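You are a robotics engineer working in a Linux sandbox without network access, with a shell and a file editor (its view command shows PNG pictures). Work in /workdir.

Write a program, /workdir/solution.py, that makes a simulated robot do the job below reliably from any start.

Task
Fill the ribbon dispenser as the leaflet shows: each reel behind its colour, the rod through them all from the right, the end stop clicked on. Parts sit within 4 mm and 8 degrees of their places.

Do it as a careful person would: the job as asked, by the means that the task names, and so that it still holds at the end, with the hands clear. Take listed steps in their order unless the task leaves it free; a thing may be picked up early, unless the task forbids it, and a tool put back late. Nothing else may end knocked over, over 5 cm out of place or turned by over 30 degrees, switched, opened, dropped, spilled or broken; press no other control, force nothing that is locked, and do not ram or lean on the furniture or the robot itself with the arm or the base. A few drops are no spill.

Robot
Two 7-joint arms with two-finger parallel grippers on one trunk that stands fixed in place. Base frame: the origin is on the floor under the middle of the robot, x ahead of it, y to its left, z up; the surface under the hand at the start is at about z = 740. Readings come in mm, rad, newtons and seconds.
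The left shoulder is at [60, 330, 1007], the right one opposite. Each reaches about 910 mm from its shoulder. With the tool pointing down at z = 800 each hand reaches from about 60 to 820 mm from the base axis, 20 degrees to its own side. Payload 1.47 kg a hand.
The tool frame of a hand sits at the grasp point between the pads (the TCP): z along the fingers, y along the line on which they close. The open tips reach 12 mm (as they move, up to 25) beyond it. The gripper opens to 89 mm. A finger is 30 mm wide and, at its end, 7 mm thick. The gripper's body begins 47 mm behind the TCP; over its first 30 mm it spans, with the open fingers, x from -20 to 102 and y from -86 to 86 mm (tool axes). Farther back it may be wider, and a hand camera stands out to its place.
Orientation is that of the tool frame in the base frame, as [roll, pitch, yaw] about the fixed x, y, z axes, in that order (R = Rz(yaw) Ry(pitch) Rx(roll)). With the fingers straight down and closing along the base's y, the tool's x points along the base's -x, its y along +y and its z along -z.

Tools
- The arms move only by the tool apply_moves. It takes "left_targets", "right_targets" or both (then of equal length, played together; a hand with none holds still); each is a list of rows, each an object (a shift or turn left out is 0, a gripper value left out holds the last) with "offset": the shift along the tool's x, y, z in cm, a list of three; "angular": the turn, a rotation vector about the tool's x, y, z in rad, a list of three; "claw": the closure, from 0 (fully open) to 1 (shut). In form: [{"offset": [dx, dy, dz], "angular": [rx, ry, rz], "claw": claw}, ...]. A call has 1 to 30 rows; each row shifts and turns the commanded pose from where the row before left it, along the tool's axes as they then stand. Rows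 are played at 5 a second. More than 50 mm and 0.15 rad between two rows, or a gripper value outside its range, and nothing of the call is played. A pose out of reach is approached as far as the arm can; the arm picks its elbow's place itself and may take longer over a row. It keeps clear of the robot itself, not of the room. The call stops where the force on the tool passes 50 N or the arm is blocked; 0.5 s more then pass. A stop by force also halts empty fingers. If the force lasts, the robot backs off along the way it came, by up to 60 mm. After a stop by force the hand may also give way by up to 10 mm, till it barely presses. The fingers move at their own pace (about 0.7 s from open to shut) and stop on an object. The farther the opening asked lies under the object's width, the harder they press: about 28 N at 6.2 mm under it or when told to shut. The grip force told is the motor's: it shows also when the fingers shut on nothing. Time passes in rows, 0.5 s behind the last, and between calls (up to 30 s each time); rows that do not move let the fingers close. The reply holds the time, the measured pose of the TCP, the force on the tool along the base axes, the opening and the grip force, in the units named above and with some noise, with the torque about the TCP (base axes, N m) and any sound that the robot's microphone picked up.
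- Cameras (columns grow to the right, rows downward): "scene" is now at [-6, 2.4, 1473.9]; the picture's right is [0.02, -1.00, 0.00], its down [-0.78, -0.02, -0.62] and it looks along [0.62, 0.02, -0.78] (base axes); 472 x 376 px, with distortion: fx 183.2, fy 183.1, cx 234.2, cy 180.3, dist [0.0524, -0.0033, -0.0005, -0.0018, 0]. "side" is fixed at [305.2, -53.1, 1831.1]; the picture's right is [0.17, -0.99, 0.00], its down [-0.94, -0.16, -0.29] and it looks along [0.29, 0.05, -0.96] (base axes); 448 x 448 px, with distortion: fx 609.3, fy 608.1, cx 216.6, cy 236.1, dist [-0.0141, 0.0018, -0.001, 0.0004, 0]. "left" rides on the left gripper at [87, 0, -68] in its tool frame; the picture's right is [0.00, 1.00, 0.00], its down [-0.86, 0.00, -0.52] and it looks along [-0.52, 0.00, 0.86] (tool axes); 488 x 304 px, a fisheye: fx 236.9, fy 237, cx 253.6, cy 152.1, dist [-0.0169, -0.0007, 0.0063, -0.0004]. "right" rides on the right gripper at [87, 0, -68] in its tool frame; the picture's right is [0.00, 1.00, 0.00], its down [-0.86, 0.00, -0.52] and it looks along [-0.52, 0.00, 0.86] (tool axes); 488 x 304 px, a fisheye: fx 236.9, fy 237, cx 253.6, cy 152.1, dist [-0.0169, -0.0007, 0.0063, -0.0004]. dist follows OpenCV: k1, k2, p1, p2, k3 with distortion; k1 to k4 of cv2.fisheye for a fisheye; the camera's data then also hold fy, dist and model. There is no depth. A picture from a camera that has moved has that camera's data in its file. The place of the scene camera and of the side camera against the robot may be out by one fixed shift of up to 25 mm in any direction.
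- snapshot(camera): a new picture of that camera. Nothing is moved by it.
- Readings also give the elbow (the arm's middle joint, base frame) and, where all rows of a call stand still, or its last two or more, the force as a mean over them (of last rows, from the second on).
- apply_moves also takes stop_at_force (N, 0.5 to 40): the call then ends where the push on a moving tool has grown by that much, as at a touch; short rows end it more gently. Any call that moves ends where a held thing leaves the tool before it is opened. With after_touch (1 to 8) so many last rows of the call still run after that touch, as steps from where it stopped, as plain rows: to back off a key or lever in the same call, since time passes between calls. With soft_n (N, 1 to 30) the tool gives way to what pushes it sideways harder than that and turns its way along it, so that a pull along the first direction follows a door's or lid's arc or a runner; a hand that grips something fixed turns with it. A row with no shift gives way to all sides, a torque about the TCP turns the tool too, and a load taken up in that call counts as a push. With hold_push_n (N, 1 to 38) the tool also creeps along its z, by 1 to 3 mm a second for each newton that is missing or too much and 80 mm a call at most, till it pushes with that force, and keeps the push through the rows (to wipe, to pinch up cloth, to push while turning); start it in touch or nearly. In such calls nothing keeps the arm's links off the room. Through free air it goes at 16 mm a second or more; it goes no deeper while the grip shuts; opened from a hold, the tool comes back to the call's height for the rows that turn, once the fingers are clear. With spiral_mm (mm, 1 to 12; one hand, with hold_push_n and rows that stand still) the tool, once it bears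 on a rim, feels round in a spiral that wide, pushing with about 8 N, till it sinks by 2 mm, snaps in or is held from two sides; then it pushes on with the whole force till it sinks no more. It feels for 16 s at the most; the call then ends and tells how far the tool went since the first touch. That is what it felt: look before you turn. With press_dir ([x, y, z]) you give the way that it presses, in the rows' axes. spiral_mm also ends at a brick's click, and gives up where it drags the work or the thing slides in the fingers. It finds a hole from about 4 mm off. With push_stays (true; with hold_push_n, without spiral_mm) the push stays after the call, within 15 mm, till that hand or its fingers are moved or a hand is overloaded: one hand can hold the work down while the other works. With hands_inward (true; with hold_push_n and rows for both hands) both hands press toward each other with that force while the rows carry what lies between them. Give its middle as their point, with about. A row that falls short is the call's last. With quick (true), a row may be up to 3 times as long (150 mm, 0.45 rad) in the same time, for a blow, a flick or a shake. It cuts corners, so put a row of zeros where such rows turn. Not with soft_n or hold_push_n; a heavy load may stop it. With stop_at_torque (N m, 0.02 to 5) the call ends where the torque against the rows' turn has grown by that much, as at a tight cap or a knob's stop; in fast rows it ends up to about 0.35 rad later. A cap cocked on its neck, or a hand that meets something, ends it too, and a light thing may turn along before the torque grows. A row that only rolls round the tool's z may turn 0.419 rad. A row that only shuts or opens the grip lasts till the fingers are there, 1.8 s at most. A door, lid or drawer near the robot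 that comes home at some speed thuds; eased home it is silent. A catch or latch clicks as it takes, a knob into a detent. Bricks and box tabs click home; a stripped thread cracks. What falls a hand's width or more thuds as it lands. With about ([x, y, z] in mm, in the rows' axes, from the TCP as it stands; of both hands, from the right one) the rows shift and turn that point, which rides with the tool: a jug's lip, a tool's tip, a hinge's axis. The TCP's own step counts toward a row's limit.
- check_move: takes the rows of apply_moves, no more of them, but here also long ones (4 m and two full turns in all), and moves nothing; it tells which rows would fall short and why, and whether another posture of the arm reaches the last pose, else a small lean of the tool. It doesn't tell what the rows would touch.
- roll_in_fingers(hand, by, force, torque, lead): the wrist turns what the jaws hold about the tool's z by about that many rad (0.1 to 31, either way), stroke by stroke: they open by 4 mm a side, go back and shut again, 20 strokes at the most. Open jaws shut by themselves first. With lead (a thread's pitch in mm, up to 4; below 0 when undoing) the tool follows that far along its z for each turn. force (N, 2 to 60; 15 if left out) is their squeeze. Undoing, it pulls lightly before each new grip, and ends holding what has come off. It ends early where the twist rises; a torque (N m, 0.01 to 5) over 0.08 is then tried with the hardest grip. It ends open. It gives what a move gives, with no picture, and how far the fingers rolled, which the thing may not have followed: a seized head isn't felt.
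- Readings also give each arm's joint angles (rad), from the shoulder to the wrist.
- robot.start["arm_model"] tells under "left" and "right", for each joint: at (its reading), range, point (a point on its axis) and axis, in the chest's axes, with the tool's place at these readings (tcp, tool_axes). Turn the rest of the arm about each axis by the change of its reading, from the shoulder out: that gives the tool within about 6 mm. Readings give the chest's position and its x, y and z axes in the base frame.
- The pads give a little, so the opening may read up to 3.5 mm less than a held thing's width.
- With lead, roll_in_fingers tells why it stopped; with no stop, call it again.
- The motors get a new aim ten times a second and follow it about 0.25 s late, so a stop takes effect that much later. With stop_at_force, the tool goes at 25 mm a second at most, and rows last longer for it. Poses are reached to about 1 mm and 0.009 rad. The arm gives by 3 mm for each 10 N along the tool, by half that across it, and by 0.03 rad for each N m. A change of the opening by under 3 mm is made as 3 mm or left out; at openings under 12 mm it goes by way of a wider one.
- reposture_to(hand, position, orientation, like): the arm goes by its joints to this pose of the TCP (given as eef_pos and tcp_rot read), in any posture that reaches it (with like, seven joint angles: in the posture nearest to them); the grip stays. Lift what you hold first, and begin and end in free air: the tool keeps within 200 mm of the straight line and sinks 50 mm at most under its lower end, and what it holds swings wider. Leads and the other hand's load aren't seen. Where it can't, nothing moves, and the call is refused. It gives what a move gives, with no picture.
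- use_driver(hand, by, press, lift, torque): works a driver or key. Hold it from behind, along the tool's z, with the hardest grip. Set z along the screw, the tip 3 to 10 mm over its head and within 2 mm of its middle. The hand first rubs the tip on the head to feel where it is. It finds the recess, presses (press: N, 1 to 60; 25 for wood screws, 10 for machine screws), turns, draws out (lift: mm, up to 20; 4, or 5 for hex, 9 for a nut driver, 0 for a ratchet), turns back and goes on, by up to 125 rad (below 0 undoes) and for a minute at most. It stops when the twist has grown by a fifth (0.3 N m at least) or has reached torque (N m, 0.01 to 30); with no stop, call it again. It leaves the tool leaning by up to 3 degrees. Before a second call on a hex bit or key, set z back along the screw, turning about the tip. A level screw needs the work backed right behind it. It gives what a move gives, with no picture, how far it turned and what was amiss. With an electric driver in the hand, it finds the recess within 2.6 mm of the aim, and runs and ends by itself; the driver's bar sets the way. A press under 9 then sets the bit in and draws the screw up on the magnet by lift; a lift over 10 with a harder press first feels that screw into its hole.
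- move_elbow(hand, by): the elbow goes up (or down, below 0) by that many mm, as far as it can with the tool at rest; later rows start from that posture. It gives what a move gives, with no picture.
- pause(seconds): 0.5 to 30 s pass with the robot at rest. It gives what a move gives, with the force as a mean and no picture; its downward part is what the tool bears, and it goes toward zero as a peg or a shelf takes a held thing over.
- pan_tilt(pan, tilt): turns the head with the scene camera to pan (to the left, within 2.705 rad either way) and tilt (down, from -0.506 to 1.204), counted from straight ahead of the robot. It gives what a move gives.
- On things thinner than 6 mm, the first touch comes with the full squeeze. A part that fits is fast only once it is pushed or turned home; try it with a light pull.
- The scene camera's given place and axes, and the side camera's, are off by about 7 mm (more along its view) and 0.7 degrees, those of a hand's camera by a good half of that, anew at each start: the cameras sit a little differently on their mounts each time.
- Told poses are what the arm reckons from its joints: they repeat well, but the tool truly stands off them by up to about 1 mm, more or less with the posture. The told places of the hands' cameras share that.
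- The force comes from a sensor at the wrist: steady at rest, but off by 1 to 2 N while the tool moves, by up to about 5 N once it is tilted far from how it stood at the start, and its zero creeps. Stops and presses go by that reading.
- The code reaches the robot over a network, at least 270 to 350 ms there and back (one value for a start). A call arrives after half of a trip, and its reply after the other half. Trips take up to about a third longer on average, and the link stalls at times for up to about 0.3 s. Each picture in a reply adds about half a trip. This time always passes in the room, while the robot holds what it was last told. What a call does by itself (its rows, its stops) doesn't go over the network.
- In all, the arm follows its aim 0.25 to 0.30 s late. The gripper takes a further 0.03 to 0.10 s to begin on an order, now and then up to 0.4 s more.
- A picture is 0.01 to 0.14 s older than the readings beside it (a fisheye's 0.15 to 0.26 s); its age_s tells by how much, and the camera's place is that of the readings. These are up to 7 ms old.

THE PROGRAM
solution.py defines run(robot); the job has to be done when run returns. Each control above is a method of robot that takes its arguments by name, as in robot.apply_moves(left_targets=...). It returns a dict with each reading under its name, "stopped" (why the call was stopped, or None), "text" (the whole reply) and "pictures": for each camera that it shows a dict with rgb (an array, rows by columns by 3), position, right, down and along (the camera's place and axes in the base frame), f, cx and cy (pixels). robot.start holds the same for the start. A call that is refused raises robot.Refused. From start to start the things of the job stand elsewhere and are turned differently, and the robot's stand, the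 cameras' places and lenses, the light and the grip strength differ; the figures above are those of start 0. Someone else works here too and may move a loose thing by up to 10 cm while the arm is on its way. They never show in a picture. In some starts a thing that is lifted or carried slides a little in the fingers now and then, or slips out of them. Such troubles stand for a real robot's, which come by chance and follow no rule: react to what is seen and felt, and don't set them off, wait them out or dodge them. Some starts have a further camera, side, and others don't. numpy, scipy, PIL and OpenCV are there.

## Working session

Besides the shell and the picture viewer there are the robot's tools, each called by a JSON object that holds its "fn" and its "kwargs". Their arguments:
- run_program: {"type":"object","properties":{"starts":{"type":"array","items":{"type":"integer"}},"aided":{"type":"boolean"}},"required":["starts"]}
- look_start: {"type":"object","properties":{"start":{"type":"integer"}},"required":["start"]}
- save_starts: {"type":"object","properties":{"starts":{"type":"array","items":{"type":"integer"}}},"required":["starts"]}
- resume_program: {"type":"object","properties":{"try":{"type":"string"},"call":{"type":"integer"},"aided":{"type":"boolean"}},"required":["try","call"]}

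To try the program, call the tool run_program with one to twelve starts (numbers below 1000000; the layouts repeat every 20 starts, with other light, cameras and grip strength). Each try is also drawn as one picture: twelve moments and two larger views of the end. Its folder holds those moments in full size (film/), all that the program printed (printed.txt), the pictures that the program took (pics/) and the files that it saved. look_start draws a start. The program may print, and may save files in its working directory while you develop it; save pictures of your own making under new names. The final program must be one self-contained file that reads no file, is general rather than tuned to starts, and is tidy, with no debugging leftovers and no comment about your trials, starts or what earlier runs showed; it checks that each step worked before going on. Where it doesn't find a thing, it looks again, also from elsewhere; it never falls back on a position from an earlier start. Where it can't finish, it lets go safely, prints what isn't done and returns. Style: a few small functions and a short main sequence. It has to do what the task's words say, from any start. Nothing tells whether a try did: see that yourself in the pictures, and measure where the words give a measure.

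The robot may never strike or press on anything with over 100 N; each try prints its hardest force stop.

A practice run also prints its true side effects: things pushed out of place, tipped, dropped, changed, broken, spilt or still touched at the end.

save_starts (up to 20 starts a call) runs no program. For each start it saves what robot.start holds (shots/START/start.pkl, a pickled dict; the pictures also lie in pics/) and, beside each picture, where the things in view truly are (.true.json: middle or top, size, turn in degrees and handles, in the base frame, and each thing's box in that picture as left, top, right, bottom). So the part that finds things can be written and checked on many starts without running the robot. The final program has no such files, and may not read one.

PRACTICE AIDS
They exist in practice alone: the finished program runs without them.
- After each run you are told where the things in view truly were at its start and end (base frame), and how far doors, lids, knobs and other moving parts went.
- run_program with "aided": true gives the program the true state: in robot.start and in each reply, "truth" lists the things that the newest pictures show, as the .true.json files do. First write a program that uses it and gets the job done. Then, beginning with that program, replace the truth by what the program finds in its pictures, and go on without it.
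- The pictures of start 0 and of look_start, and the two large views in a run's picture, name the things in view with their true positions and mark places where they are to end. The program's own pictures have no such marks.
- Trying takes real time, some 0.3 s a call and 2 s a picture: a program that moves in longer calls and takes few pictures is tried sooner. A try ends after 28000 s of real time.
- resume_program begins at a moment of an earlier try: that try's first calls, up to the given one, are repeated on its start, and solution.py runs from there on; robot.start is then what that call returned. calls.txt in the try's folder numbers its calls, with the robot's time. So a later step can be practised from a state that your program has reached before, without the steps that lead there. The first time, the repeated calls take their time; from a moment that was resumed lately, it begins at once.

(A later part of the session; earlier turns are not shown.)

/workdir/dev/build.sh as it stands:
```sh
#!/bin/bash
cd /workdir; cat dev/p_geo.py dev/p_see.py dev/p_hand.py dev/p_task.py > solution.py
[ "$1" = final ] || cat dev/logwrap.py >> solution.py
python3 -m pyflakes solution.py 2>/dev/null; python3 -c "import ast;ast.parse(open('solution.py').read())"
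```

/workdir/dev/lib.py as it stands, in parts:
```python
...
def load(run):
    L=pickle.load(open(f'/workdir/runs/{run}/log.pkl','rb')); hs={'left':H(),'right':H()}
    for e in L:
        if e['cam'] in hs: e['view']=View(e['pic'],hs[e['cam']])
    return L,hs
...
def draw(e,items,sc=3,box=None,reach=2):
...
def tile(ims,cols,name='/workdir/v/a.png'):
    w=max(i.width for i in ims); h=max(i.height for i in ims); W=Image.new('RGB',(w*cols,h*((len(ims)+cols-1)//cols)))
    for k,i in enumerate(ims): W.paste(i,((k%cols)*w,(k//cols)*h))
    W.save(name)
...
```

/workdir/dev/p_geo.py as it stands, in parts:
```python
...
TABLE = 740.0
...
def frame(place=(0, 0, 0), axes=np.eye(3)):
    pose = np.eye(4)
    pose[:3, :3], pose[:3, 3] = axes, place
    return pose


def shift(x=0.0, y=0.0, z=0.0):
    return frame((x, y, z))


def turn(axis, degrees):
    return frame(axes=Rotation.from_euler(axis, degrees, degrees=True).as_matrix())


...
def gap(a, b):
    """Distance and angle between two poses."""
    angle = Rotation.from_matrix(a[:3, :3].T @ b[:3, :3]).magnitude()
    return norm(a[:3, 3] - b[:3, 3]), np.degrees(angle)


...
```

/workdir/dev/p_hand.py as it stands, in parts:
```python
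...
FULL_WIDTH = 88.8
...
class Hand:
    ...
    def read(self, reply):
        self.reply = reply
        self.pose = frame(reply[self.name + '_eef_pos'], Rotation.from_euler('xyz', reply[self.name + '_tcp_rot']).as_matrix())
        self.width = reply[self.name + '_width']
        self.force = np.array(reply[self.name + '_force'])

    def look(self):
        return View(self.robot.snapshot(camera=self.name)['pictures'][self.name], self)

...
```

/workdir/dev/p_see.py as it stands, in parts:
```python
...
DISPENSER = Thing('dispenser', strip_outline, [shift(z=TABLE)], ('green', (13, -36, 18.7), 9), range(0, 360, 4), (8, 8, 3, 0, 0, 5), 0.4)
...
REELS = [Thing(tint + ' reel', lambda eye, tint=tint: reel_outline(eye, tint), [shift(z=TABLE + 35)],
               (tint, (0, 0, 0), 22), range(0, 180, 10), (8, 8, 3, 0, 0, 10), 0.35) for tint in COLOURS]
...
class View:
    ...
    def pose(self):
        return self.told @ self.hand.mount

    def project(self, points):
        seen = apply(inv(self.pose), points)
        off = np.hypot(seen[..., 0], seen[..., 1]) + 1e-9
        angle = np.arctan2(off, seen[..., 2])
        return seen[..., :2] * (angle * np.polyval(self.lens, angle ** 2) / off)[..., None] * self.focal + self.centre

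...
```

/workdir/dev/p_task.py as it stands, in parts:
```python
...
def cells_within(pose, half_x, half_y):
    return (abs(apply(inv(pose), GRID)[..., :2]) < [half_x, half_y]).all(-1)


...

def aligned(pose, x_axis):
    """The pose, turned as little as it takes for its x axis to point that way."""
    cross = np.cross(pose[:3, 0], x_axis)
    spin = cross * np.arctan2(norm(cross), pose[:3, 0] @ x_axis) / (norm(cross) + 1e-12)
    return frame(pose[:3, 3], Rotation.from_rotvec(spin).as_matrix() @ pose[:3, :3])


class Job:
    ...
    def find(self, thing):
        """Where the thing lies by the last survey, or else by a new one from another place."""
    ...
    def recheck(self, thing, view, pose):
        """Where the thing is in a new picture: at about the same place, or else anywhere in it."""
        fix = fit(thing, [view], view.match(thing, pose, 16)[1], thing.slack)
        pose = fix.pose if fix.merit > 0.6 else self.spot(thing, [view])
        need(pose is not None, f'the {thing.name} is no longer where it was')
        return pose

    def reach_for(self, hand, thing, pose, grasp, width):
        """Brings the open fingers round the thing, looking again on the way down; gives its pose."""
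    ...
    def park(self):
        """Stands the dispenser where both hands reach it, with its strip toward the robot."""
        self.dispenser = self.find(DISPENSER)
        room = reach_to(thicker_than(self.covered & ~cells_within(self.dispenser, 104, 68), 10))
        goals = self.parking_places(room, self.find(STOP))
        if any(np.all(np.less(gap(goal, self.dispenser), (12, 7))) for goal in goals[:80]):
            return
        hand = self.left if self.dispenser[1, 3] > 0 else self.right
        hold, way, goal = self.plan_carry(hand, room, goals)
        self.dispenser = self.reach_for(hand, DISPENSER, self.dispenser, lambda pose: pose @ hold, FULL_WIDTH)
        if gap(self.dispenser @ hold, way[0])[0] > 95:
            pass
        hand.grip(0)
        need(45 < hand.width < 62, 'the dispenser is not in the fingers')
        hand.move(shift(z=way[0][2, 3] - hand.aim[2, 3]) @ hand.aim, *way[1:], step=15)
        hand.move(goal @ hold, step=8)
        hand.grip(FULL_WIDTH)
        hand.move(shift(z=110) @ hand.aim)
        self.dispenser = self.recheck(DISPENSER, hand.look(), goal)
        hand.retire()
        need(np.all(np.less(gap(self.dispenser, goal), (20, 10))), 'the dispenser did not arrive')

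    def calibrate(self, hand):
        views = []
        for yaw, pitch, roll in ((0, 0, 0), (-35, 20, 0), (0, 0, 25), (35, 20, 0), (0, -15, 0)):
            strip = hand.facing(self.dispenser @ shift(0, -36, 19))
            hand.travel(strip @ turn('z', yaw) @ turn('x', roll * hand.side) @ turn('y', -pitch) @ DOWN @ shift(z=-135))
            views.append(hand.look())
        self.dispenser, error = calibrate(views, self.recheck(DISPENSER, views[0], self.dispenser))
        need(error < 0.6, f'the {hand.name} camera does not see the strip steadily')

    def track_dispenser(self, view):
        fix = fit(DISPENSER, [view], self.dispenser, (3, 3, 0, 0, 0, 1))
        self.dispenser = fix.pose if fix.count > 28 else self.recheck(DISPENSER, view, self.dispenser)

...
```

```bash
cd /workdir/dev; cat logwrap.py lib.py; cat t14.py; cat sheet.py
```

```text
# ---- dev harness ----
import pickle as _pk, time as _tm, traceback as _tb
_LOG = []; _TXT = open('trace.txt', 'w')
def note(*a):
    print(*[np.round(x, 2).tolist() if isinstance(x, (np.ndarray, float)) else x for x in a], file=_TXT, flush=True)
def _P(T):
    return '(%.1f %.1f %.1f | %.2f %.2f %.2f)' % (*T[:3, 3], *Rotation.from_matrix(T[:3, :3]).as_euler('xyz', degrees=True))
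class _Proxy:
    def __init__(s, r): s._r = r; s.start = r.start; s.Refused = r.Refused; s.last = r.start; s.n = 0; s.tag = ''
    def __getattr__(s, name):
        f = getattr(s._r, name)
        def call(**kw):
            s.n += 1
            rep = f(**kw)
            if name == 'snapshot':
                c = kw['camera']
                _LOG.append(dict(tag=s.tag, n=s.n, cam=c, pic=rep['pictures'][c], read={k: v for k, v in rep.items() if k != 'pictures'}, last={k: v for k, v in s.last.items() if k != 'pictures'}))
                note('#%d snap %s -> pic %d %s' % (s.n, c, len(_LOG) - 1, s.tag))
            elif name != 'check_move':
                s.last = rep
                hs = [h for h in ('left', 'right') if kw.get(h + '_targets') or kw.get('hand') == h]
                opts = {k: v for k, v in kw.items() if 'targets' not in k and k not in ('like', 'position', 'orientation', 'hand')}
                lines = [l for l in rep['text'].split('\n') if not any(l.startswith(p) for p in ('left_', 'right_', 'clock', 'chest', 'head', 'truth', 'left joints', 'right joints'))]
                note('#%d t=%.1f %s' % (s.n, rep['clock'], name[:5]), *['%s[%d] p=%s F=%s w=%s g=%s' % (h[0], len(kw.get(h + '_targets', [])), rep[h + '_eef_pos'], rep[h + '_force'], rep[h + '_width'], rep[h + '_grasp_force']) for h in hs], opts or '', ' '.join(lines)[:260])
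            return rep
        return call
def _wrap():
    import inspect
    g = globals(); depth = [0]
    def w(f, name, quiet=False):
        def h(*a, **k):
            names = [x.name for x in a if isinstance(x, (Thing, Hand))]
            if not quiet: note('>>', name, *names)
            if not quiet and isinstance(a[0], Job): a[0].robot.tag = name + ' ' + ' '.join(names)
            depth[0] += quiet
            try: r = f(*a, **k)
            except Failed as e:
                if not getattr(e, 'told', 0): note('!! FAILED in', name, e); e.told = 1
                raise
            finally: depth[0] -= quiet
            if quiet and depth[0] == 0:
                if isinstance(r, Fix): note('   ', name, *names, _P(r.pose), '%.2f/%d' % r[1:])
                elif isinstance(r, tuple): note('   ', name, _P(r[0]), r[1], _P(a[0][0].hand.mount))
                else: note('   ', name, *names, None if r is None else _P(r))
            return r
        return h
    for n in ('fit', 'best_fix', 'calibrate'): g[n] = w(g[n], n, True)
    for n, f in list(vars(Job).items()):
        if inspect.isfunction(f) and n not in ('__init__', 'spot', 'recheck', 'track_dispenser'): setattr(Job, n, w(f, n))
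_wrap()
_run = run
def run(robot):
    try:
        _run(_Proxy(robot))
    except Failed as e:
        print('FAILED', e)
    except Exception:
        note(_tb.format_exc()); print('EXCEPTION', _tb.format_exc()[-300:])
    finally:
        _pk.dump(_LOG, open('log.pkl', 'wb')); _TXT.close()
import pickle,time,glob,sys
exec(open('/workdir/dev/p_geo.py').read()+open('/workdir/dev/p_see.py').read())
from PIL import Image, ImageDraw
class H:
    def __init__(s): s.mount=np.eye(4)
def load(run):
    L=pickle.load(open(f'/workdir/runs/{run}/log.pkl','rb')); hs={'left':H(),'right':H()}
    for e in L:
        if e['cam'] in hs: e['view']=View(e['pic'],hs[e['cam']])
    return L,hs
TN={'dispenser':'ribbon disp','rod':'dispenser rod','end stop':'end stop'}
def truth(L,thing):
    n=TN.get(thing.name,thing.name.split()[0]+' satin')
    for e in L:
        for t in e['read'].get('truth',[]):
            if t['name'].startswith(n):
                P=shift(*t['centre'])@turn('z',t['yaw'])
                if thing is DISPENSER: return P@shift(z=-40)
                if thing is ROD: return P@turn('z',90)@shift(-95)
                if thing is STOP: return P@turn('z',90)
                return P
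def draw(e,items,sc=3,box=None,reach=2):
    v=e['view']; im=Image.fromarray(e['pic']['rgb']).resize((488*sc,304*sc),Image.BICUBIC); d=ImageDraw.Draw(im); allp=[]
    for th,P in items:
        _,px,_,_=v.expect(th,P); allp.append(px)
        for u in (px+.5)*sc: d.rectangle([u[0]-1,u[1]-1,u[0],u[1]],fill=(255,0,0))
        for u in (v.edges(th,P,reach)[0][1]+.5)*sc: d.rectangle([u[0]-1,u[1]-1,u[0]+1,u[1]+1],fill=(0,255,255))
    if box:
        c=(np.vstack(allp).mean(0)*sc).astype(int); im=im.crop((c[0]-box[0]//2,c[1]-box[1]//2,c[0]+box[0]//2,c[1]+box[1]//2))
    return im
def tile(ims,cols,name='/workdir/v/a.png'):
    w=max(i.width for i in ims); h=max(i.height for i in ims); W=Image.new('RGB',(w*cols,h*((len(ims)+cols-1)//cols)))
    for k,i in enumerate(ims): W.paste(i,((k%cols)*w,(k//cols)*h))
    W.save(name)
def P6(T): return '(%.1f %.1f %.1f | %.1f %.1f %.1f)'%(*T[:3,3],*Rotation.from_matrix(T[:3,:3]).as_euler('xyz',degrees=True))
from lib import *
exec(open('p_hand.py').read()+open('p_task.py').read())
S=pickle.load(open('../shots/0/start.pkl','rb'))
class Rb: start=S
ims=[]
for run in sys.argv[1:]:
    L,hs=load(run); j=Job(Rb); j.views=[e['view'] for e in L[:6]]; j.covered=covered_cells(j.views); j.barred=barred_cells(j.covered); t0=time.time()
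    j.dispenser=j.find(DISPENSER); room = reach_to(thicker_than(j.covered & ~cells_within(j.dispenser, 104, 68), 10)); goals=j.parking_places(room,j.find(STOP))
    hand=j.left if j.dispenser[1,3]>0 else j.right
    hold,way,goal=j.plan_carry(hand,room,goals)
    print(run,P6(j.dispenser),P6(goal),len(goals),hand.name,[round(hand.twist(w)) for w in way],round(way[0][2,3]-782.5),round(time.time()-t0,1),any(np.all(np.less(gap(g, j.dispenser), (12, 7))) for g in goals[:80]))
    im=np.dstack([(room>0)*200]*3).astype(np.uint8); im[j.barred]=(160,0,0)
    for w,c in zip(way,[(0,0,255),(0,160,160),(0,160,160),(0,160,0)]):
        q=np.array(cell_of(apply(w@inv(hold),[(88,52,0),(88,-52,0),(-88,-52,0),(-88,52,0)]))).T[:,::-1]; cv2.polylines(im,[q.astype(np.int32)],True,c)
    ims.append(Image.fromarray(im[::-1,::-1][30:190,70:280]).resize((420,320),Image.NEAREST))
tile(ims,4)
import pickle,sys,numpy as np
from PIL import Image, ImageDraw
def sheet(L,idx,name,cols=3,sc=1.3):
    w,h=int(488*sc),int(304*sc); rows=(len(idx)+cols-1)//cols
    W=Image.new('RGB',(w*cols,h*rows))
    for k,i in enumerate(idx):
        im=Image.fromarray(L[i]['pic']['rgb']).resize((w,h),Image.LANCZOS)
        ImageDraw.Draw(im).text((5,5),f'{i} '+L[i]['tag'],fill=(255,0,0))
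        W.paste(im,((k%cols)*w,(k//cols)*h))
    W.save(name)
if __name__=='__main__':
    L=pickle.load(open(sys.argv[1]+'/log.pkl','rb'))
    idx=eval(sys.argv[2]) if len(sys.argv)>2 else range(len(L))
    sheet(L,list(idx),'/workdir/v/a.png',int(sys.argv[3]) if len(sys.argv)>3 else 3,float(sys.argv[4]) if len(sys.argv)>4 else 1.2)
```

View /workdir/start0/pics/000_scene.png

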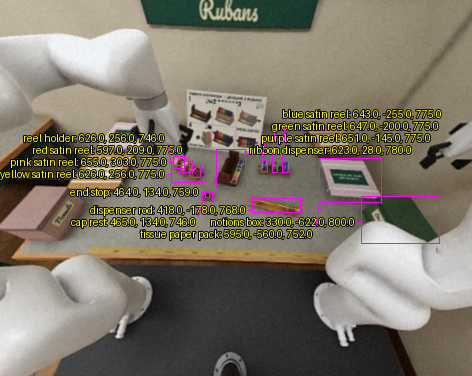

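View /workdir/start0/pics/000_side.png

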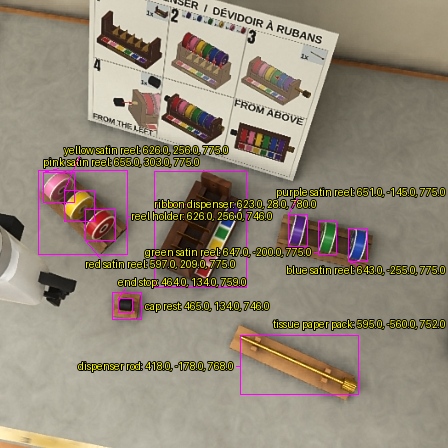

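```bash
cd /workdir; ls; ls runs v; cat dev/lay.py; python3 dev/lay.py 2>/dev/null | head -60
```

```text
dev
pics
runs
shots
solution.py
start0
v
runs:
002_start7
003_start7
004_start20
004_start21
004_start22
004_start23
004_start24
004_start25
004_start26
004_start27
004_start28
004_start29
005_start19
005_start8
006_start19

v:
a.png
b.png
side0.png
side1.png
import json,glob,pickle,numpy as np,cv2
def things(s):
    T={}
    for f in glob.glob(f'/workdir/shots/{s}/pics/*.true.json'):
        d=json.load(open(f)); d=d if isinstance(d,list) else d.get('things',d)
        for t in d: T[(t['name'],tuple(t['centre']))]=t
    return list(T.values())
if __name__=='__main__':
    sc=0.42; W,H=int(900*sc),int(700*sc); out=np.full((H*4,W*5,3),255,np.uint8)
    for s in range(20):
        im=out[s//5*H:(s//5+1)*H,s%5*W:(s%5+1)*W]
        P=lambda p:(int((450-p[1])*sc),int((900-p[0])*sc))
        for x in range(300,900,100): cv2.line(im,P((x,450)),P((x,-450)),(230,230,230))
        for y in range(-400,401,100): cv2.line(im,P((200,y)),P((900,y)),(230,230,230))
        for t in things(s):
            n=t['name']; a=np.radians(t['yaw']); w,h=t['size'][:2]; col=(0,0,0)
            if 'satin' in n: w,h=20,56; col=(0,0,255)
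            if n=='dispenser rod': w,h=22,212; col=(0,160,200)
            if n=='ribbon dispenser': col=(200,0,0)
            R=np.array([[np.cos(a),-np.sin(a)],[np.sin(a),np.cos(a)]]); c=np.array(t['centre'][:2])
            cv2.polylines(im,[np.array([P(c+R@[i*w/2,j*h/2]) for i,j in((1,1),(1,-1),(-1,-1),(-1,1))])],True,col)
            if n=='ribbon dispenser': cv2.line(im,P(c),P(c+R@[88,0]),col,2)
        cv2.putText(im,str(s),(5,20),0,.6,(0,0,0)); cv2.rectangle(im,(0,0),(W-1,H-1),(0,0,0))
    cv2.imwrite('/workdir/v/a.png',out)
```

```bash
cd /workdir/dev; python3 - <<'E'
s=open('p_task.py').read()
s=s.replace('''        if gap(self.dispenser @ hold, way[0])[0] > 95:
            pass
''','')
s=s.replace('''def aligned(pose, x_axis):''','''def standing(pose):
    return shift(z=TABLE - pose[2, 3]) @ pose


def aligned(pose, x_axis):''')
s=s.replace("self.dispenser = self.find(DISPENSER)\n","self.dispenser = standing(self.find(DISPENSER))\n")
s=s.replace("self.dispenser = self.reach_for(hand, DISPENSER, self.dispenser, lambda pose: pose @ hold, FULL_WIDTH)","self.dispenser = standing(self.reach_for(hand, DISPENSER, self.dispenser, lambda pose: standing(pose) @ hold, FULL_WIDTH))")
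s=s.replace("self.dispenser = self.recheck(DISPENSER, hand.look(), goal)","self.dispenser = standing(self.recheck(DISPENSER, hand.look(), goal))")
s=s.replace("calibrate(views, self.recheck(DISPENSER, views[0], self.dispenser))","calibrate(views, standing(self.recheck(DISPENSER, views[0], self.dispenser)))")
s=s.replace("fix.pose if fix.count > 28 else self.recheck(DISPENSER, view, self.dispenser)","fix.pose if fix.count > 28 else standing(self.recheck(DISPENSER, view, self.dispenser))")
s=s.replace("cells_within(self.dispenser, 104, 68), 10))","cells_within(self.dispenser, 118, 68), 10))")
open('p_task.py','w').write(s)
E
./build.sh
```

```text
(no output)
```

{"fn": "run_program", "kwargs": {"starts": [0,1,2,3], "aided": true}}

```text
start 0: the program ran to its end; ended at 239 s after 133 calls; force stops 0; side effects: none; picture: runs/007_start0/film.png
truly, at the start (base frame, mm): ribbon dispenser middle [623.0, 28.0, 780.0], turned -15.0 degrees; pink satin reel middle [655.0, 303.0, 775.0], turned 58.0 degrees; yellow satin reel middle [626.0, 256.0, 775.0], turned 58.0 degrees; red satin reel middle [597.0, 209.0, 775.0], turned 58.0 degrees; purple satin reel middle [651.0, -145.0, 775.0], turned 86.0 degrees; green satin reel middle [647.0, -200.0, 775.0], turned 86.0 degrees; blue satin reel middle [643.0, -255.0, 775.0], turned 86.0 degrees; dispenser rod middle [418.0, -178.0, 768.0], turned -14.0 degrees; end stop middle [464.0, 134.0, 759.0], turned -178.0 degrees; notions box middle [330.0, -622.0, 800.0], turned 180.0 degrees; tissue paper pack middle [595.0, -560.0, 752.0], turned -93.0 degrees; cap rest middle [465.0, 134.0, 746.0], turned -87.0 degrees; reel holder middle [626.0, 256.0, 746.0], turned -122.0 degrees
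truly, at the end (base frame, mm): ribbon dispenser middle [569.0, 2.0, 780.0], turned -90.0 degrees; pink satin reel middle [576.0, 41.0, 798.0], turned 10.0 degrees; yellow satin reel middle [576.0, 15.0, 798.0], turned 6.0 degrees; red satin reel middle [576.0, 66.0, 798.0], turned 0.0 degrees; purple satin reel middle [651.0, -145.0, 775.0], turned 86.0 degrees; green satin reel middle [647.0, -200.0, 775.0], turned 86.0 degrees; blue satin reel middle [643.0, -255.0, 775.0], turned 86.0 degrees; dispenser rod middle [418.0, -178.0, 768.0], turned -14.0 degrees; end stop middle [464.0, 134.0, 759.0], turned -178.0 degrees; reel holder middle [647.0, -200.0, 746.0], turned -94.0 degrees; rod rest middle [419.0, -172.0, 755.0], turned -104.0 degrees; reel holder middle [628.0, 255.0, 746.0], turned -122.0 degrees; leaflet middle [881.0, 70.0, 873.0], turned -98.0 degrees; cap rest middle [465.0, 134.0, 746.0], turned -87.0 degrees; paper bag pack middle [595.0, 660.0, 755.0], turned -88.0 degrees; tissue paper pack middle [595.0, -560.0, 752.0], turned -93.0 degrees
FAILED the purple reel is no longer where it was

start 1: the program ran to its end; ended at 189 s after 98 calls; force stops 0; side effects: none; picture: runs/007_start1/film.png
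truly, at the start (base frame, mm): ribbon dispenser middle [629.0, -1.0, 780.0], turned -33.0 degrees; pink satin reel middle [672.0, 296.0, 775.0], turned 54.0 degrees; yellow satin reel middle [640.0, 251.0, 775.0], turned 54.0 degrees; red satin reel middle [609.0, 207.0, 775.0], turned 55.0 degrees; purple satin reel middle [597.0, -179.0, 775.0], turned 126.0 degrees; green satin reel middle [629.0, -223.0, 775.0], turned 126.0 degrees; blue satin reel middle [661.0, -268.0, 775.0], turned 126.0 degrees; dispenser rod middle [477.0, -291.0, 768.0], turned -10.0 degrees; end stop middle [425.0, 84.0, 759.0], turned 179.0 degrees; cap rest middle [426.0, 84.0, 746.0], turned -90.0 degrees; rod rest middle [477.0, -285.0, 755.0], turned -100.0 degrees; reel holder middle [640.0, 251.0, 746.0], turned -126.0 degrees; reel holder middle [629.0, -223.0, 746.0], turned -54.0 degrees
truly, at the end (base frame, mm): ribbon dispenser middle [581.0, 12.0, 780.0], turned -90.0 degrees; pink satin reel middle [588.0, 50.0, 798.0], turned 0.0 degrees; yellow satin reel middle [642.0, 251.0, 775.0], turned -35.0 degrees; red satin reel middle [588.0, 76.0, 798.0], turned 0.0 degrees; purple satin reel middle [597.0, -179.0, 775.0], turned 126.0 degrees; green satin reel middle [629.0, -223.0, 775.0], turned 126.0 degrees; blue satin reel middle [661.0, -268.0, 775.0], turned 126.0 degrees; dispenser rod middle [477.0, -291.0, 768.0], turned -10.0 degrees; end stop middle [425.0, 84.0, 759.0], turned 179.0 degrees; cap rest middle [426.0, 84.0, 746.0], turned -90.0 degrees; rod rest middle [477.0, -285.0, 755.0], turned -100.0 degrees; reel holder middle [642.0, 251.0, 746.0], turned -125.0 degrees; reel holder middle [629.0, -223.0, 746.0], turned -54.0 degrees; leaflet middle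 [920.0, -65.0, 873.0], turned -82.0 degrees; tissue paper pack middle [645.0, -610.0, 752.0], turned -93.0 degrees; notions box middle [380.0, -672.0, 800.0], turned 180.0 degrees
FAILED the pink reel is not in its slot

start 2: the program ran to its end; ended at 166 s after 90 calls; force stops 0; side effects: none; picture: runs/007_start2/film.png
truly, at the start (base frame, mm): ribbon dispenser middle [641.0, -78.0, 780.0], turned 175.0 degrees; pink satin reel middle [635.0, 295.0, 775.0], turned 119.0 degrees; yellow satin reel middle [662.0, 247.0, 775.0], turned 119.0 degrees; red satin reel middle [689.0, 199.0, 775.0], turned 119.0 degrees; purple satin reel middle [566.0, -228.0, 775.0], turned 60.0 degrees; green satin reel middle [539.0, -276.0, 775.0], turned 60.0 degrees; blue satin reel middle [512.0, -323.0, 775.0], turned 60.0 degrees; dispenser rod middle [409.0, -218.0, 768.0], turned 4.0 degrees; end stop middle [501.0, 106.0, 759.0], turned -146.0 degrees; reel holder middle [539.0, -276.0, 746.0], turned -120.0 degrees; rod rest middle [408.0, -213.0, 755.0], turned -86.0 degrees; notions box middle [380.0, 622.0, 800.0], turned 0.0 degrees; paper bag pack middle [645.0, 560.0, 755.0], turned -88.0 degrees
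truly, at the end (base frame, mm): ribbon dispenser middle [520.0, -53.0, 780.0], turned -90.0 degrees; pink satin reel middle [528.0, -14.0, 798.0], turned -180.0 degrees; yellow satin reel middle [661.0, 246.0, 775.0], turned -150.0 degrees; red satin reel middle [527.0, 12.0, 798.0], turned -180.0 degrees; purple satin reel middle [566.0, -228.0, 775.0], turned 60.0 degrees; green satin reel middle [539.0, -276.0, 775.0], turned 60.0 degrees; blue satin reel middle [512.0, -323.0, 775.0], turned 60.0 degrees; dispenser rod middle [409.0, -218.0, 768.0], turned 4.0 degrees; end stop middle [501.0, 106.0, 759.0], turned -146.0 degrees; cap rest middle [502.0, 106.0, 746.0], turned -55.0 degrees; reel holder middle [539.0, -276.0, 746.0], turned -120.0 degrees; rod rest middle [408.0, -213.0, 755.0], turned -86.0 degrees; reel holder middle [661.0, 246.0, 746.0], turned -61.0 degrees; leaflet middle [920.0, -15.0, 873.0], turned -73.0 degrees; tissue paper pack middle [645.0, -660.0, 752.0], turned -93.0 degrees; notions box middle [380.0, -722.0, 800.0], turned 180.0 degrees
FAILED the pink reel is not in its slot

start 3: the program ran to its end; ended at 161 s after 87 calls; force stops 0; side effects: none; picture: runs/007_start3/film.png
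truly, at the start (base frame, mm): ribbon dispenser middle [500.0, 55.0, 780.0], turned -169.0 degrees; pink satin reel middle [602.0, 319.0, 775.0], turned 110.0 degrees; yellow satin reel middle [621.0, 268.0, 775.0], turned 110.0 degrees; red satin reel middle [641.0, 216.0, 775.0], turned 111.0 degrees; purple satin reel middle [630.0, -125.0, 775.0], turned 98.0 degrees; green satin reel middle [638.0, -179.0, 775.0], turned 98.0 degrees; blue satin reel middle [647.0, -234.0, 775.0], turned 98.0 degrees; dispenser rod middle [441.0, -150.0, 768.0], turned 14.0 degrees; end stop middle [475.0, 195.0, 759.0], turned -149.0 degrees; rod rest middle [439.0, -145.0, 755.0], turned -76.0 degrees; cap rest middle [476.0, 195.0, 746.0], turned -58.0 degrees; reel holder middle [638.0, -179.0, 746.0], turned -82.0 degrees; reel holder middle [621.0, 268.0, 746.0], turned -70.0 degrees
truly, at the end (base frame, mm): ribbon dispenser middle [545.0, 27.0, 780.0], turned -90.0 degrees; pink satin reel middle [552.0, 66.0, 798.0], turned -28.0 degrees; yellow satin reel middle [622.0, 268.0, 775.0], turned 20.0 degrees; red satin reel middle [552.0, 92.0, 798.0], turned 0.0 degrees; purple satin reel middle [630.0, -125.0, 775.0], turned 98.0 degrees; green satin reel middle [638.0, -179.0, 775.0], turned 98.0 degrees; blue satin reel middle [647.0, -234.0, 775.0], turned 98.0 degrees; dispenser rod middle [441.0, -150.0, 768.0], turned 14.0 degrees; end stop middle [475.0, 195.0, 759.0], turned -149.0 degrees; cap rest middle [476.0, 195.0, 746.0], turned -58.0 degrees; reel holder middle [622.0, 268.0, 746.0], turned -70.0 degrees; rod rest middle [439.0, -145.0, 755.0], turned -76.0 degrees; reel holder middle [638.0, -179.0, 746.0], turned -82.0 degrees; leaflet middle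 [888.0, 20.0, 873.0], turned -86.0 degrees; tissue paper pack middle [645.0, -610.0, 752.0], turned -93.0 degrees; notions box middle [380.0, -672.0, 800.0], turned 180.0 degrees
FAILED the pink reel is not in its slot
```

```bash
cd /workdir; cut -c1-230 runs/007_start1/trace.txt; echo; tail -22 runs/007_start0/trace.txt | cut -c1-230
```

```text
#1 t=5.9 repos l[0] p=[499.6, 340.4, 990.4] F=[-0.1, 0.1, 0.0] w=88.9 g=0.1  
#2 t=11.7 repos r[0] p=[500.0, -340.2, 990.0] F=[-0.2, 0.0, -0.2] w=88.9 g=0.1  
>> park
>> find dispenser
>> survey
#3 t=13.2 apply l[3] p=[499.9, 340.0, 989.3] F=[0.0, 0.1, -0.1] w=88.9 g=0.1  
#4 t=14.8 apply l[3] p=[499.8, 340.0, 989.3] F=[0.0, 0.2, 0.0] w=88.9 g=0.1  
#5 t=16.3 apply l[3] p=[500.9, 340.1, 990.3] F=[0.0, 0.1, 0.0] w=88.9 g=0.0  
#6 t=17.9 apply l[3] p=[499.6, 339.0, 990.3] F=[-0.1, 0.0, -0.2] w=88.9 g=0.1  
#7 t=19.4 apply r[3] p=[500.1, -339.8, 990.1] F=[0.0, 0.1, -0.1] w=88.9 g=0.0  
#8 t=21.2 apply r[3] p=[500.1, -339.8, 990.1] F=[0.1, 0.2, -0.3] w=88.9 g=0.1  
#9 t=22.7 apply l[3] p=[499.9, 340.3, 989.1] F=[-0.1, -0.1, -0.1] w=88.9 g=0.1  
#10 snap left -> pic 0 survey 
#11 t=25.7 apply l[7] p=[499.9, 180.5, 989.4] F=[0.0, 0.0, -0.1] w=88.9 g=0.0  
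#12 snap left -> pic 1 survey 
#13 t=28.6 apply l[7] p=[499.8, 20.3, 989.5] F=[-0.2, 0.0, -0.1] w=88.9 g=0.1  
#14 snap left -> pic 2 survey 
#15 t=32.4 apply l[11] p=[499.3, 340.4, 989.9] F=[0.1, 0.0, 0.1] w=88.9 g=0.1  
#16 t=33.9 apply l[3] p=[499.5, 340.2, 990.0] F=[0.1, -0.1, 0.1] w=88.9 g=0.0  
#17 t=35.5 apply r[3] p=[500.1, -339.7, 990.1] F=[0.0, -0.2, -0.2] w=88.9 g=0.1  
#18 snap right -> pic 3 survey 
#19 t=38.5 apply r[7] p=[500.0, -180.0, 989.5] F=[-0.3, -0.1, -0.2] w=88.9 g=0.1  
#20 snap right -> pic 4 survey 
#21 t=41.4 apply r[7] p=[499.4, -19.4, 988.9] F=[0.0, -0.1, -0.2] w=88.9 g=0.1  
#22 snap right -> pic 5 survey 
#23 t=45.4 apply r[11] p=[499.7, -339.7, 990.2] F=[-0.1, 0.1, 0.0] w=88.9 g=0.0  
#24 t=47.0 apply r[3] p=[499.9, -339.4, 990.2] F=[0.0, 0.0, -0.2] w=88.9 g=0.0  
    best_fix dispenser (633.4 -2.4 744.4 | 0.00 0.00 -32.87)
>> find end stop
    best_fix end stop (425.7 85.1 759.0 | 0.00 0.00 89.17)
>> parking_places
>> plan_carry right
>> reach_for right dispenser
#25 t=55.8 apply r[30] p=[622.1, -36.1, 902.7] F=[-0.8, 0.0, -0.6] w=88.9 g=0.0  
#26 t=58.0 apply r[6] p=[638.3, 4.5, 891.0] F=[-0.5, -0.1, 0.0] w=88.9 g=0.1  
#27 snap right -> pic 6 reach_for right dispenser
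    fit dispenser (626.3 0.1 747.3 | 0.00 0.00 -33.33) 0.95/91
#28 t=60.3 apply r[4] p=[630.9, 6.7, 825.5] F=[-0.2, -0.4, -0.1] w=88.9 g=0.0  
#29 t=61.8 apply r[3] p=[631.2, 7.0, 828.2] F=[-0.4, 0.0, -0.2] w=88.9 g=0.1  
#30 t=63.4 apply r[3] p=[629.8, 7.3, 828.0] F=[-0.1, -0.1, -0.1] w=88.9 g=0.0  
#31 snap right -> pic 7 reach_for right dispenser
    fit dispenser (626.2 0.4 747.3 | 0.00 0.00 -33.37) 0.90/86
#32 t=65.6 apply r[3] p=[630.7, 6.3, 816.4] F=[-0.3, 0.0, 0.1] w=88.9 g=0.0  
#33 t=67.1 apply r[3] p=[630.6, 7.3, 817.6] F=[-0.1, -0.1, -0.4] w=88.9 g=0.1  
#34 t=68.7 apply r[3] p=[630.6, 7.3, 817.6] F=[-0.1, -0.1, -0.2] w=88.9 g=0.1  
#35 t=71.5 apply r[6] p=[631.0, 7.1, 782.8] F=[-0.3, 0.0, 0.0] w=88.9 g=0.1 {'stop_at_force': 5} 
#36 t=73.5 apply r[1] p=[630.8, 7.1, 783.1] F=[-1.5, 1.3, 0.0] w=51.9 g=27.8  
#37 t=79.4 apply r[24] p=[588.6, 15.8, 792.8] F=[-0.1, 0.1, -10.8] w=51.9 g=27.8  
#38 t=81.1 apply r[4] p=[588.3, 15.5, 782.7] F=[0.0, 0.0, -9.7] w=51.9 g=27.8  
#39 t=82.6 apply r[1] p=[588.6, 15.5, 783.1] F=[-0.4, 0.1, -0.2] w=88.9 g=0.0  
#40 t=84.5 apply r[5] p=[587.4, 16.3, 893.0] F=[-0.4, 0.0, 0.0] w=88.9 g=0.1  
#41 snap right -> pic 8 reach_for right dispenser
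    fit dispenser (580.0 15.4 747.0 | 0.00 0.00 -90.04) 0.95/91
#42 t=91.9 apply r[29] p=[501.0, -340.4, 990.8] F=[0.0, 0.0, -0.1] w=88.9 g=0.0  
#43 t=93.4 apply r[3] p=[500.9, -340.3, 990.7] F=[0.1, 0.0, -0.1] w=88.9 g=0.0  
#44 t=94.9 apply r[3] p=[499.6, -340.2, 989.6] F=[-0.2, 0.2, 0.1] w=88.9 g=0.0  
#45 t=96.4 apply r[3] p=[500.1, -339.2, 990.6] F=[-0.4, -0.3, -0.1] w=88.9 g=0.0  
>> calibrate left
#46 t=99.6 apply l[11] p=[543.5, 15.2, 893.5] F=[0.1, 0.1, 0.0] w=88.9 g=0.2  
#47 snap left -> pic 9 calibrate left
#48 t=103.3 apply l[11] p=[570.0, 52.7, 885.2] F=[0.2, 0.0, -0.1] w=88.9 g=0.1  
#49 snap left -> pic 10 calibrate left
#50 t=107.4 apply l[13] p=[486.5, 15.3, 880.9] F=[-0.1, 0.2, 0.2] w=88.9 g=0.0  
#51 snap left -> pic 11 calibrate left
#52 t=111.6 apply l[13] p=[517.2, 52.9, 885.7] F=[0.1, 0.1, 0.1] w=88.9 g=0.1  
#53 snap left -> pic 12 calibrate left
#54 t=115.8 apply l[14] p=[543.7, -19.5, 889.0] F=[0.1, 0.0, 0.0] w=88.9 g=0.0  
#55 snap left -> pic 13 calibrate left
    fit dispenser (583.8 12.5 745.3 | 0.00 0.00 -89.69) 0.96/92
    calibrate (581.3 11.6 740.0 | 0.00 0.00 -89.82) 0.38 (-1.1 -3.2 4.8 | -0.26 -0.36 -0.01)
>> load red reel
>> find red reel
    best_fix red reel (613.2 209.9 777.7 | 0.00 0.00 54.46)
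>> reach_for left red reel
#56 t=119.8 apply l[10] p=[609.4, 205.9, 900.6] F=[0.0, 0.1, 0.2] w=75.9 g=0.0  
#57 snap left -> pic 14 reach_for left red reel
    fit red reel (609.1 205.9 773.2 | 0.00 0.00 54.30) 0.88/76
#58 t=122.1 apply l[4] p=[605.8, 202.3, 831.2] F=[-0.1, -0.1, 0.0] w=75.9 g=0.1  
#59 t=123.6 apply l[3] p=[605.4, 201.4, 832.2] F=[-0.1, 0.1, 0.0] w=75.9 g=0.1  
#60 t=125.1 apply l[3] p=[606.4, 202.4, 832.4] F=[-0.1, 0.0, 0.0] w=75.9 g=0.1  
#61 snap left -> pic 15 reach_for left red reel
    fit red reel (610.2 206.8 774.9 | 0.00 0.00 54.41) 0.89/73
#62 t=127.3 apply l[3] p=[608.0, 203.0, 824.0] F=[-0.2, 0.0, 0.0] w=75.9 g=0.1  
#63 t=128.8 apply l[3] p=[607.0, 203.1, 824.0] F=[0.0, 0.0, -0.3] w=75.9 g=0.2  
#64 t=130.4 apply l[3] p=[607.0, 202.1, 824.1] F=[-0.1, 0.0, -0.1] w=75.9 g=0.1  
#65 t=133.1 apply l[6] p=[607.5, 202.3, 787.9] F=[0.0, -0.1, 0.0] w=75.9 g=0.0 {'stop_at_force': 5} 
#66 t=134.6 apply l[1] p=[607.7, 202.3, 788.3] F=[0.4, -0.3, 0.5] w=56.1 g=27.0  
#67 t=136.9 apply l[7] p=[607.7, 202.2, 895.1] F=[0.1, 0.0, -0.2] w=56.1 g=27.2  
#68 t=139.3 apply l[7] p=[589.8, 71.2, 891.4] F=[0.1, 0.1, -0.2] w=55.7 g=26.4  
#69 snap left -> pic 16 reach_for left red reel
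    fit dispenser (581.4 11.5 740.0 | 0.00 0.00 -89.83) 0.48/46
    fit red reel (591.5 76.4 880.1 | -0.02 -0.18 -90.12) 0.74/55
#70 t=141.4 apply l[3] p=[587.6, 70.9, 867.1] F=[0.0, 0.0, -0.3] w=55.7 g=26.9  
#71 snap left -> pic 17 reach_for left red reel
    fit dispenser (581.1 11.6 740.0 | 0.00 0.00 -89.81) 0.35/34
    fit red reel (589.3 75.8 855.8 | -0.09 -0.13 -89.67) 0.77/57
#72 t=143.7 apply l[3] p=[587.9, 71.0, 865.2] F=[0.0, 0.1, -0.2] w=55.7 g=26.4  
#73 t=145.3 apply l[3] p=[587.2, 72.0, 865.2] F=[0.0, 0.1, -0.1] w=55.7 g=26.7  
#74 t=149.0 apply l[14] p=[587.9, 71.6, 810.6] F=[1.6, 0.0, 2.5] w=55.7 g=26.2 {'stop_at_force': 4} 
#75 t=150.4 apply l[1] p=[586.8, 71.7, 809.0] F=[-0.1, 0.0, 0.0] w=66.4 g=0.1  
#76 t=152.6 apply l[6] p=[587.0, 72.1, 889.8] F=[0.0, -0.1, 0.1] w=66.4 g=0.1  
#77 snap left -> pic 18 reach_for left red reel
    fit dispenser (581.1 11.3 740.0 | 0.00 0.00 -89.80) 0.90/86
    fit red reel (588.9 75.5 796.8 | 0.00 0.00 -90.00) 0.32/26
>> load pink reel
>> find pink reel
    best_fix pink reel (675.7 295.0 774.6 | 0.00 0.00 54.53)
>> reach_for left pink reel
#78 t=156.1 apply l[9] p=[674.3, 292.7, 898.5] F=[0.0, 0.1, 0.0] w=76.3 g=0.1  
#79 snap left -> pic 19 reach_for left pink reel
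    fit pink reel (673.8 295.3 773.4 | 0.00 0.00 55.02) 0.85/73
#80 t=158.6 apply l[4] p=[671.3, 293.0, 832.2] F=[0.0, 0.1, 0.1] w=76.3 g=0.0  
#81 t=160.1 apply l[3] p=[672.9, 292.8, 832.5] F=[-0.1, 0.1, 0.2] w=76.3 g=0.0  
#82 t=161.8 apply l[3] p=[671.6, 292.9, 832.6] F=[-0.1, -0.1, 0.0] w=76.3 g=0.2  
#83 snap left -> pic 20 reach_for left pink reel
    fit pink reel (674.5 296.0 774.7 | 0.00 0.00 55.03) 0.91/75
#84 t=163.8 apply l[3] p=[673.4, 293.4, 823.8] F=[-0.2, 0.0, 0.1] w=76.3 g=0.0  
#85 t=165.4 apply l[3] p=[672.6, 293.6, 824.0] F=[0.1, 0.1, 0.0] w=76.3 g=0.1  
#86 t=168.2 apply l[6] p=[672.6, 293.8, 788.1] F=[-0.1, 0.0, 0.1] w=76.3 g=0.1 {'stop_at_force': 5} 
#87 t=169.7 apply l[1] p=[672.6, 293.7, 788.1] F=[0.1, 0.1, 0.2] w=55.7 g=25.3  
#88 t=172.1 apply l[7] p=[672.7, 293.3, 894.9] F=[0.0, 0.0, -0.3] w=55.7 g=25.9  
#89 t=175.2 apply l[11] p=[588.6, 46.7, 891.0] F=[-0.1, -0.1, -0.2] w=55.7 g=24.9  
#90 snap left -> pic 21 reach_for left pink reel
    fit dispenser (581.1 11.5 740.0 | 0.00 0.00 -89.73) 0.62/60
    fit pink reel (589.9 49.2 878.2 | 0.03 0.11 -90.05) 0.74/54
#91 t=177.3 apply l[3] p=[587.5, 47.7, 867.7] F=[0.2, 0.0, -0.2] w=55.7 g=25.3  
#92 t=178.9 apply l[3] p=[587.3, 47.9, 868.9] F=[0.0, 0.1, -0.2] w=55.7 g=25.6  
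#93 snap left -> pic 22 reach_for left pink reel
    fit dispenser (581.1 11.4 740.0 | 0.00 0.00 -89.78) 0.51/49
    fit pink reel (588.7 50.2 856.1 | -0.03 0.17 -90.09) 0.78/57
#94 t=181.1 apply l[3] p=[587.3, 48.4, 866.7] F=[0.1, 0.0, -0.3] w=55.7 g=25.5  
#95 t=184.7 apply l[14] p=[588.2, 48.2, 811.3] F=[0.7, 0.2, 2.2] w=55.7 g=25.2 {'stop_at_force': 4} 
#96 t=186.1 apply l[1] p=[587.2, 48.3, 810.2] F=[0.0, 0.0, 0.0] w=65.6 g=0.1  
#97 t=188.3 apply l[6] p=[587.0, 48.3, 891.2] F=[0.0, 0.0, -0.1] w=65.6 g=0.0  
#98 snap left -> pic 23 reach_for left pink reel
    fit dispenser (581.4 11.6 740.0 | 0.00 0.00 -89.77) 0.89/85
    fit pink reel (589.4 47.1 792.8 | 0.00 0.00 -90.24) 0.32/26
!! FAILED in load the pink reel is not in its slot

>> calibrate right
#122 t=218.4 apply r[11] p=[532.7, 0.9, 894.0] F=[-0.2, 0.2, -0.1] w=88.7 g=0.1  
#123 snap right -> pic 31 calibrate right
#124 t=222.2 apply r[11] p=[506.0, -37.4, 884.8] F=[-0.1, -0.2, -0.3] w=88.7 g=0.0  
#125 snap right -> pic 32 calibrate right
#126 t=226.2 apply r[13] p=[476.1, 0.5, 880.6] F=[-0.4, 0.4, 0.0] w=88.7 g=0.0  
#127 snap right -> pic 33 calibrate right
#128 t=230.2 apply r[13] p=[559.1, -37.5, 885.8] F=[-0.1, 0.1, 0.1] w=88.7 g=0.1  
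#129 snap right -> pic 34 calibrate right
#130 t=234.4 apply r[14] p=[533.3, 35.5, 888.8] F=[0.0, 0.2, 0.3] w=88.7 g=0.1  
#131 snap right -> pic 35 calibrate right
    fit dispenser (569.6 2.2 736.9 | 0.00 0.00 -90.01) 0.96/92
    calibrate (568.3 2.2 740.0 | 0.00 0.00 -90.14) 0.37 (-0.2 -1.7 -2.1 | -0.74 0.30 0.29)
>> load purple reel
>> find purple reel
    best_fix purple reel (652.1 -144.3 774.5 | 0.00 0.00 85.50)
>> reach_for right purple reel
#132 t=237.9 apply r[9] p=[652.8, -140.0, 898.9] F=[-0.1, 0.3, 0.1] w=76.0 g=0.1  
#133 snap right -> pic 36 reach_for right purple reel
    fit purple reel (651.7 -143.6 773.8 | 0.00 0.00 85.44) 0.36/31
    best_fix purple reel None
!! FAILED in reach_for the purple reel is no longer where it was
```

```bash
cd /workdir/dev; cat > t20.py <<'E'
from lib import *
L,hs=load('007_start1'); hs['left'].mount=frame((-1.1,-3.2,4.8),Rotation.from_euler('xyz',[-.26,-.36,-.01],degrees=True).as_matrix())
D=shift(581.2,11.5,740)@turn('z',-89.8)
sl=lambda i: shift((i-2.5)*26,8,58)
ims=[draw(L[18],[(REELS[0],D@sl(0))],3,(700,600)),draw(L[23],[(REELS[1],D@sl(1))],3,(700,600))]
L,hs=load('007_start0'); hs['right'].mount=frame((-.2,-1.7,-2.1),Rotation.from_euler('xyz',[-.74,.3,.29],degrees=True).as_matrix())
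ims.append(draw(L[36],[(REELS[5],shift(651.7,-143.6,774.8)@turn('z',85.5))],3,(700,600)))
ims.append(Image.fromarray(L[36]['pic']['rgb']).resize((732,456)))
tile(ims,2)
v=L[36]['view']; p=v.project(np.array([651.7,-143.6,801.])).astype(int); print(p, L[36]['pic']['rgb'][p[1]-3:p[1]+3,p[0]].tolist(), v.saturation[p[1],p[0]], v.tints[:,p[1],p[0]])
E
python3 t20.py
```

```text
[254 133] [[72, 38, 106], [71, 37, 106], [71, 37, 106], [72, 37, 106], [71, 37, 105], [70, 36, 105]] 0.6868025 [0. 0. 0. 0. 0. 1. 0. 0.]
```

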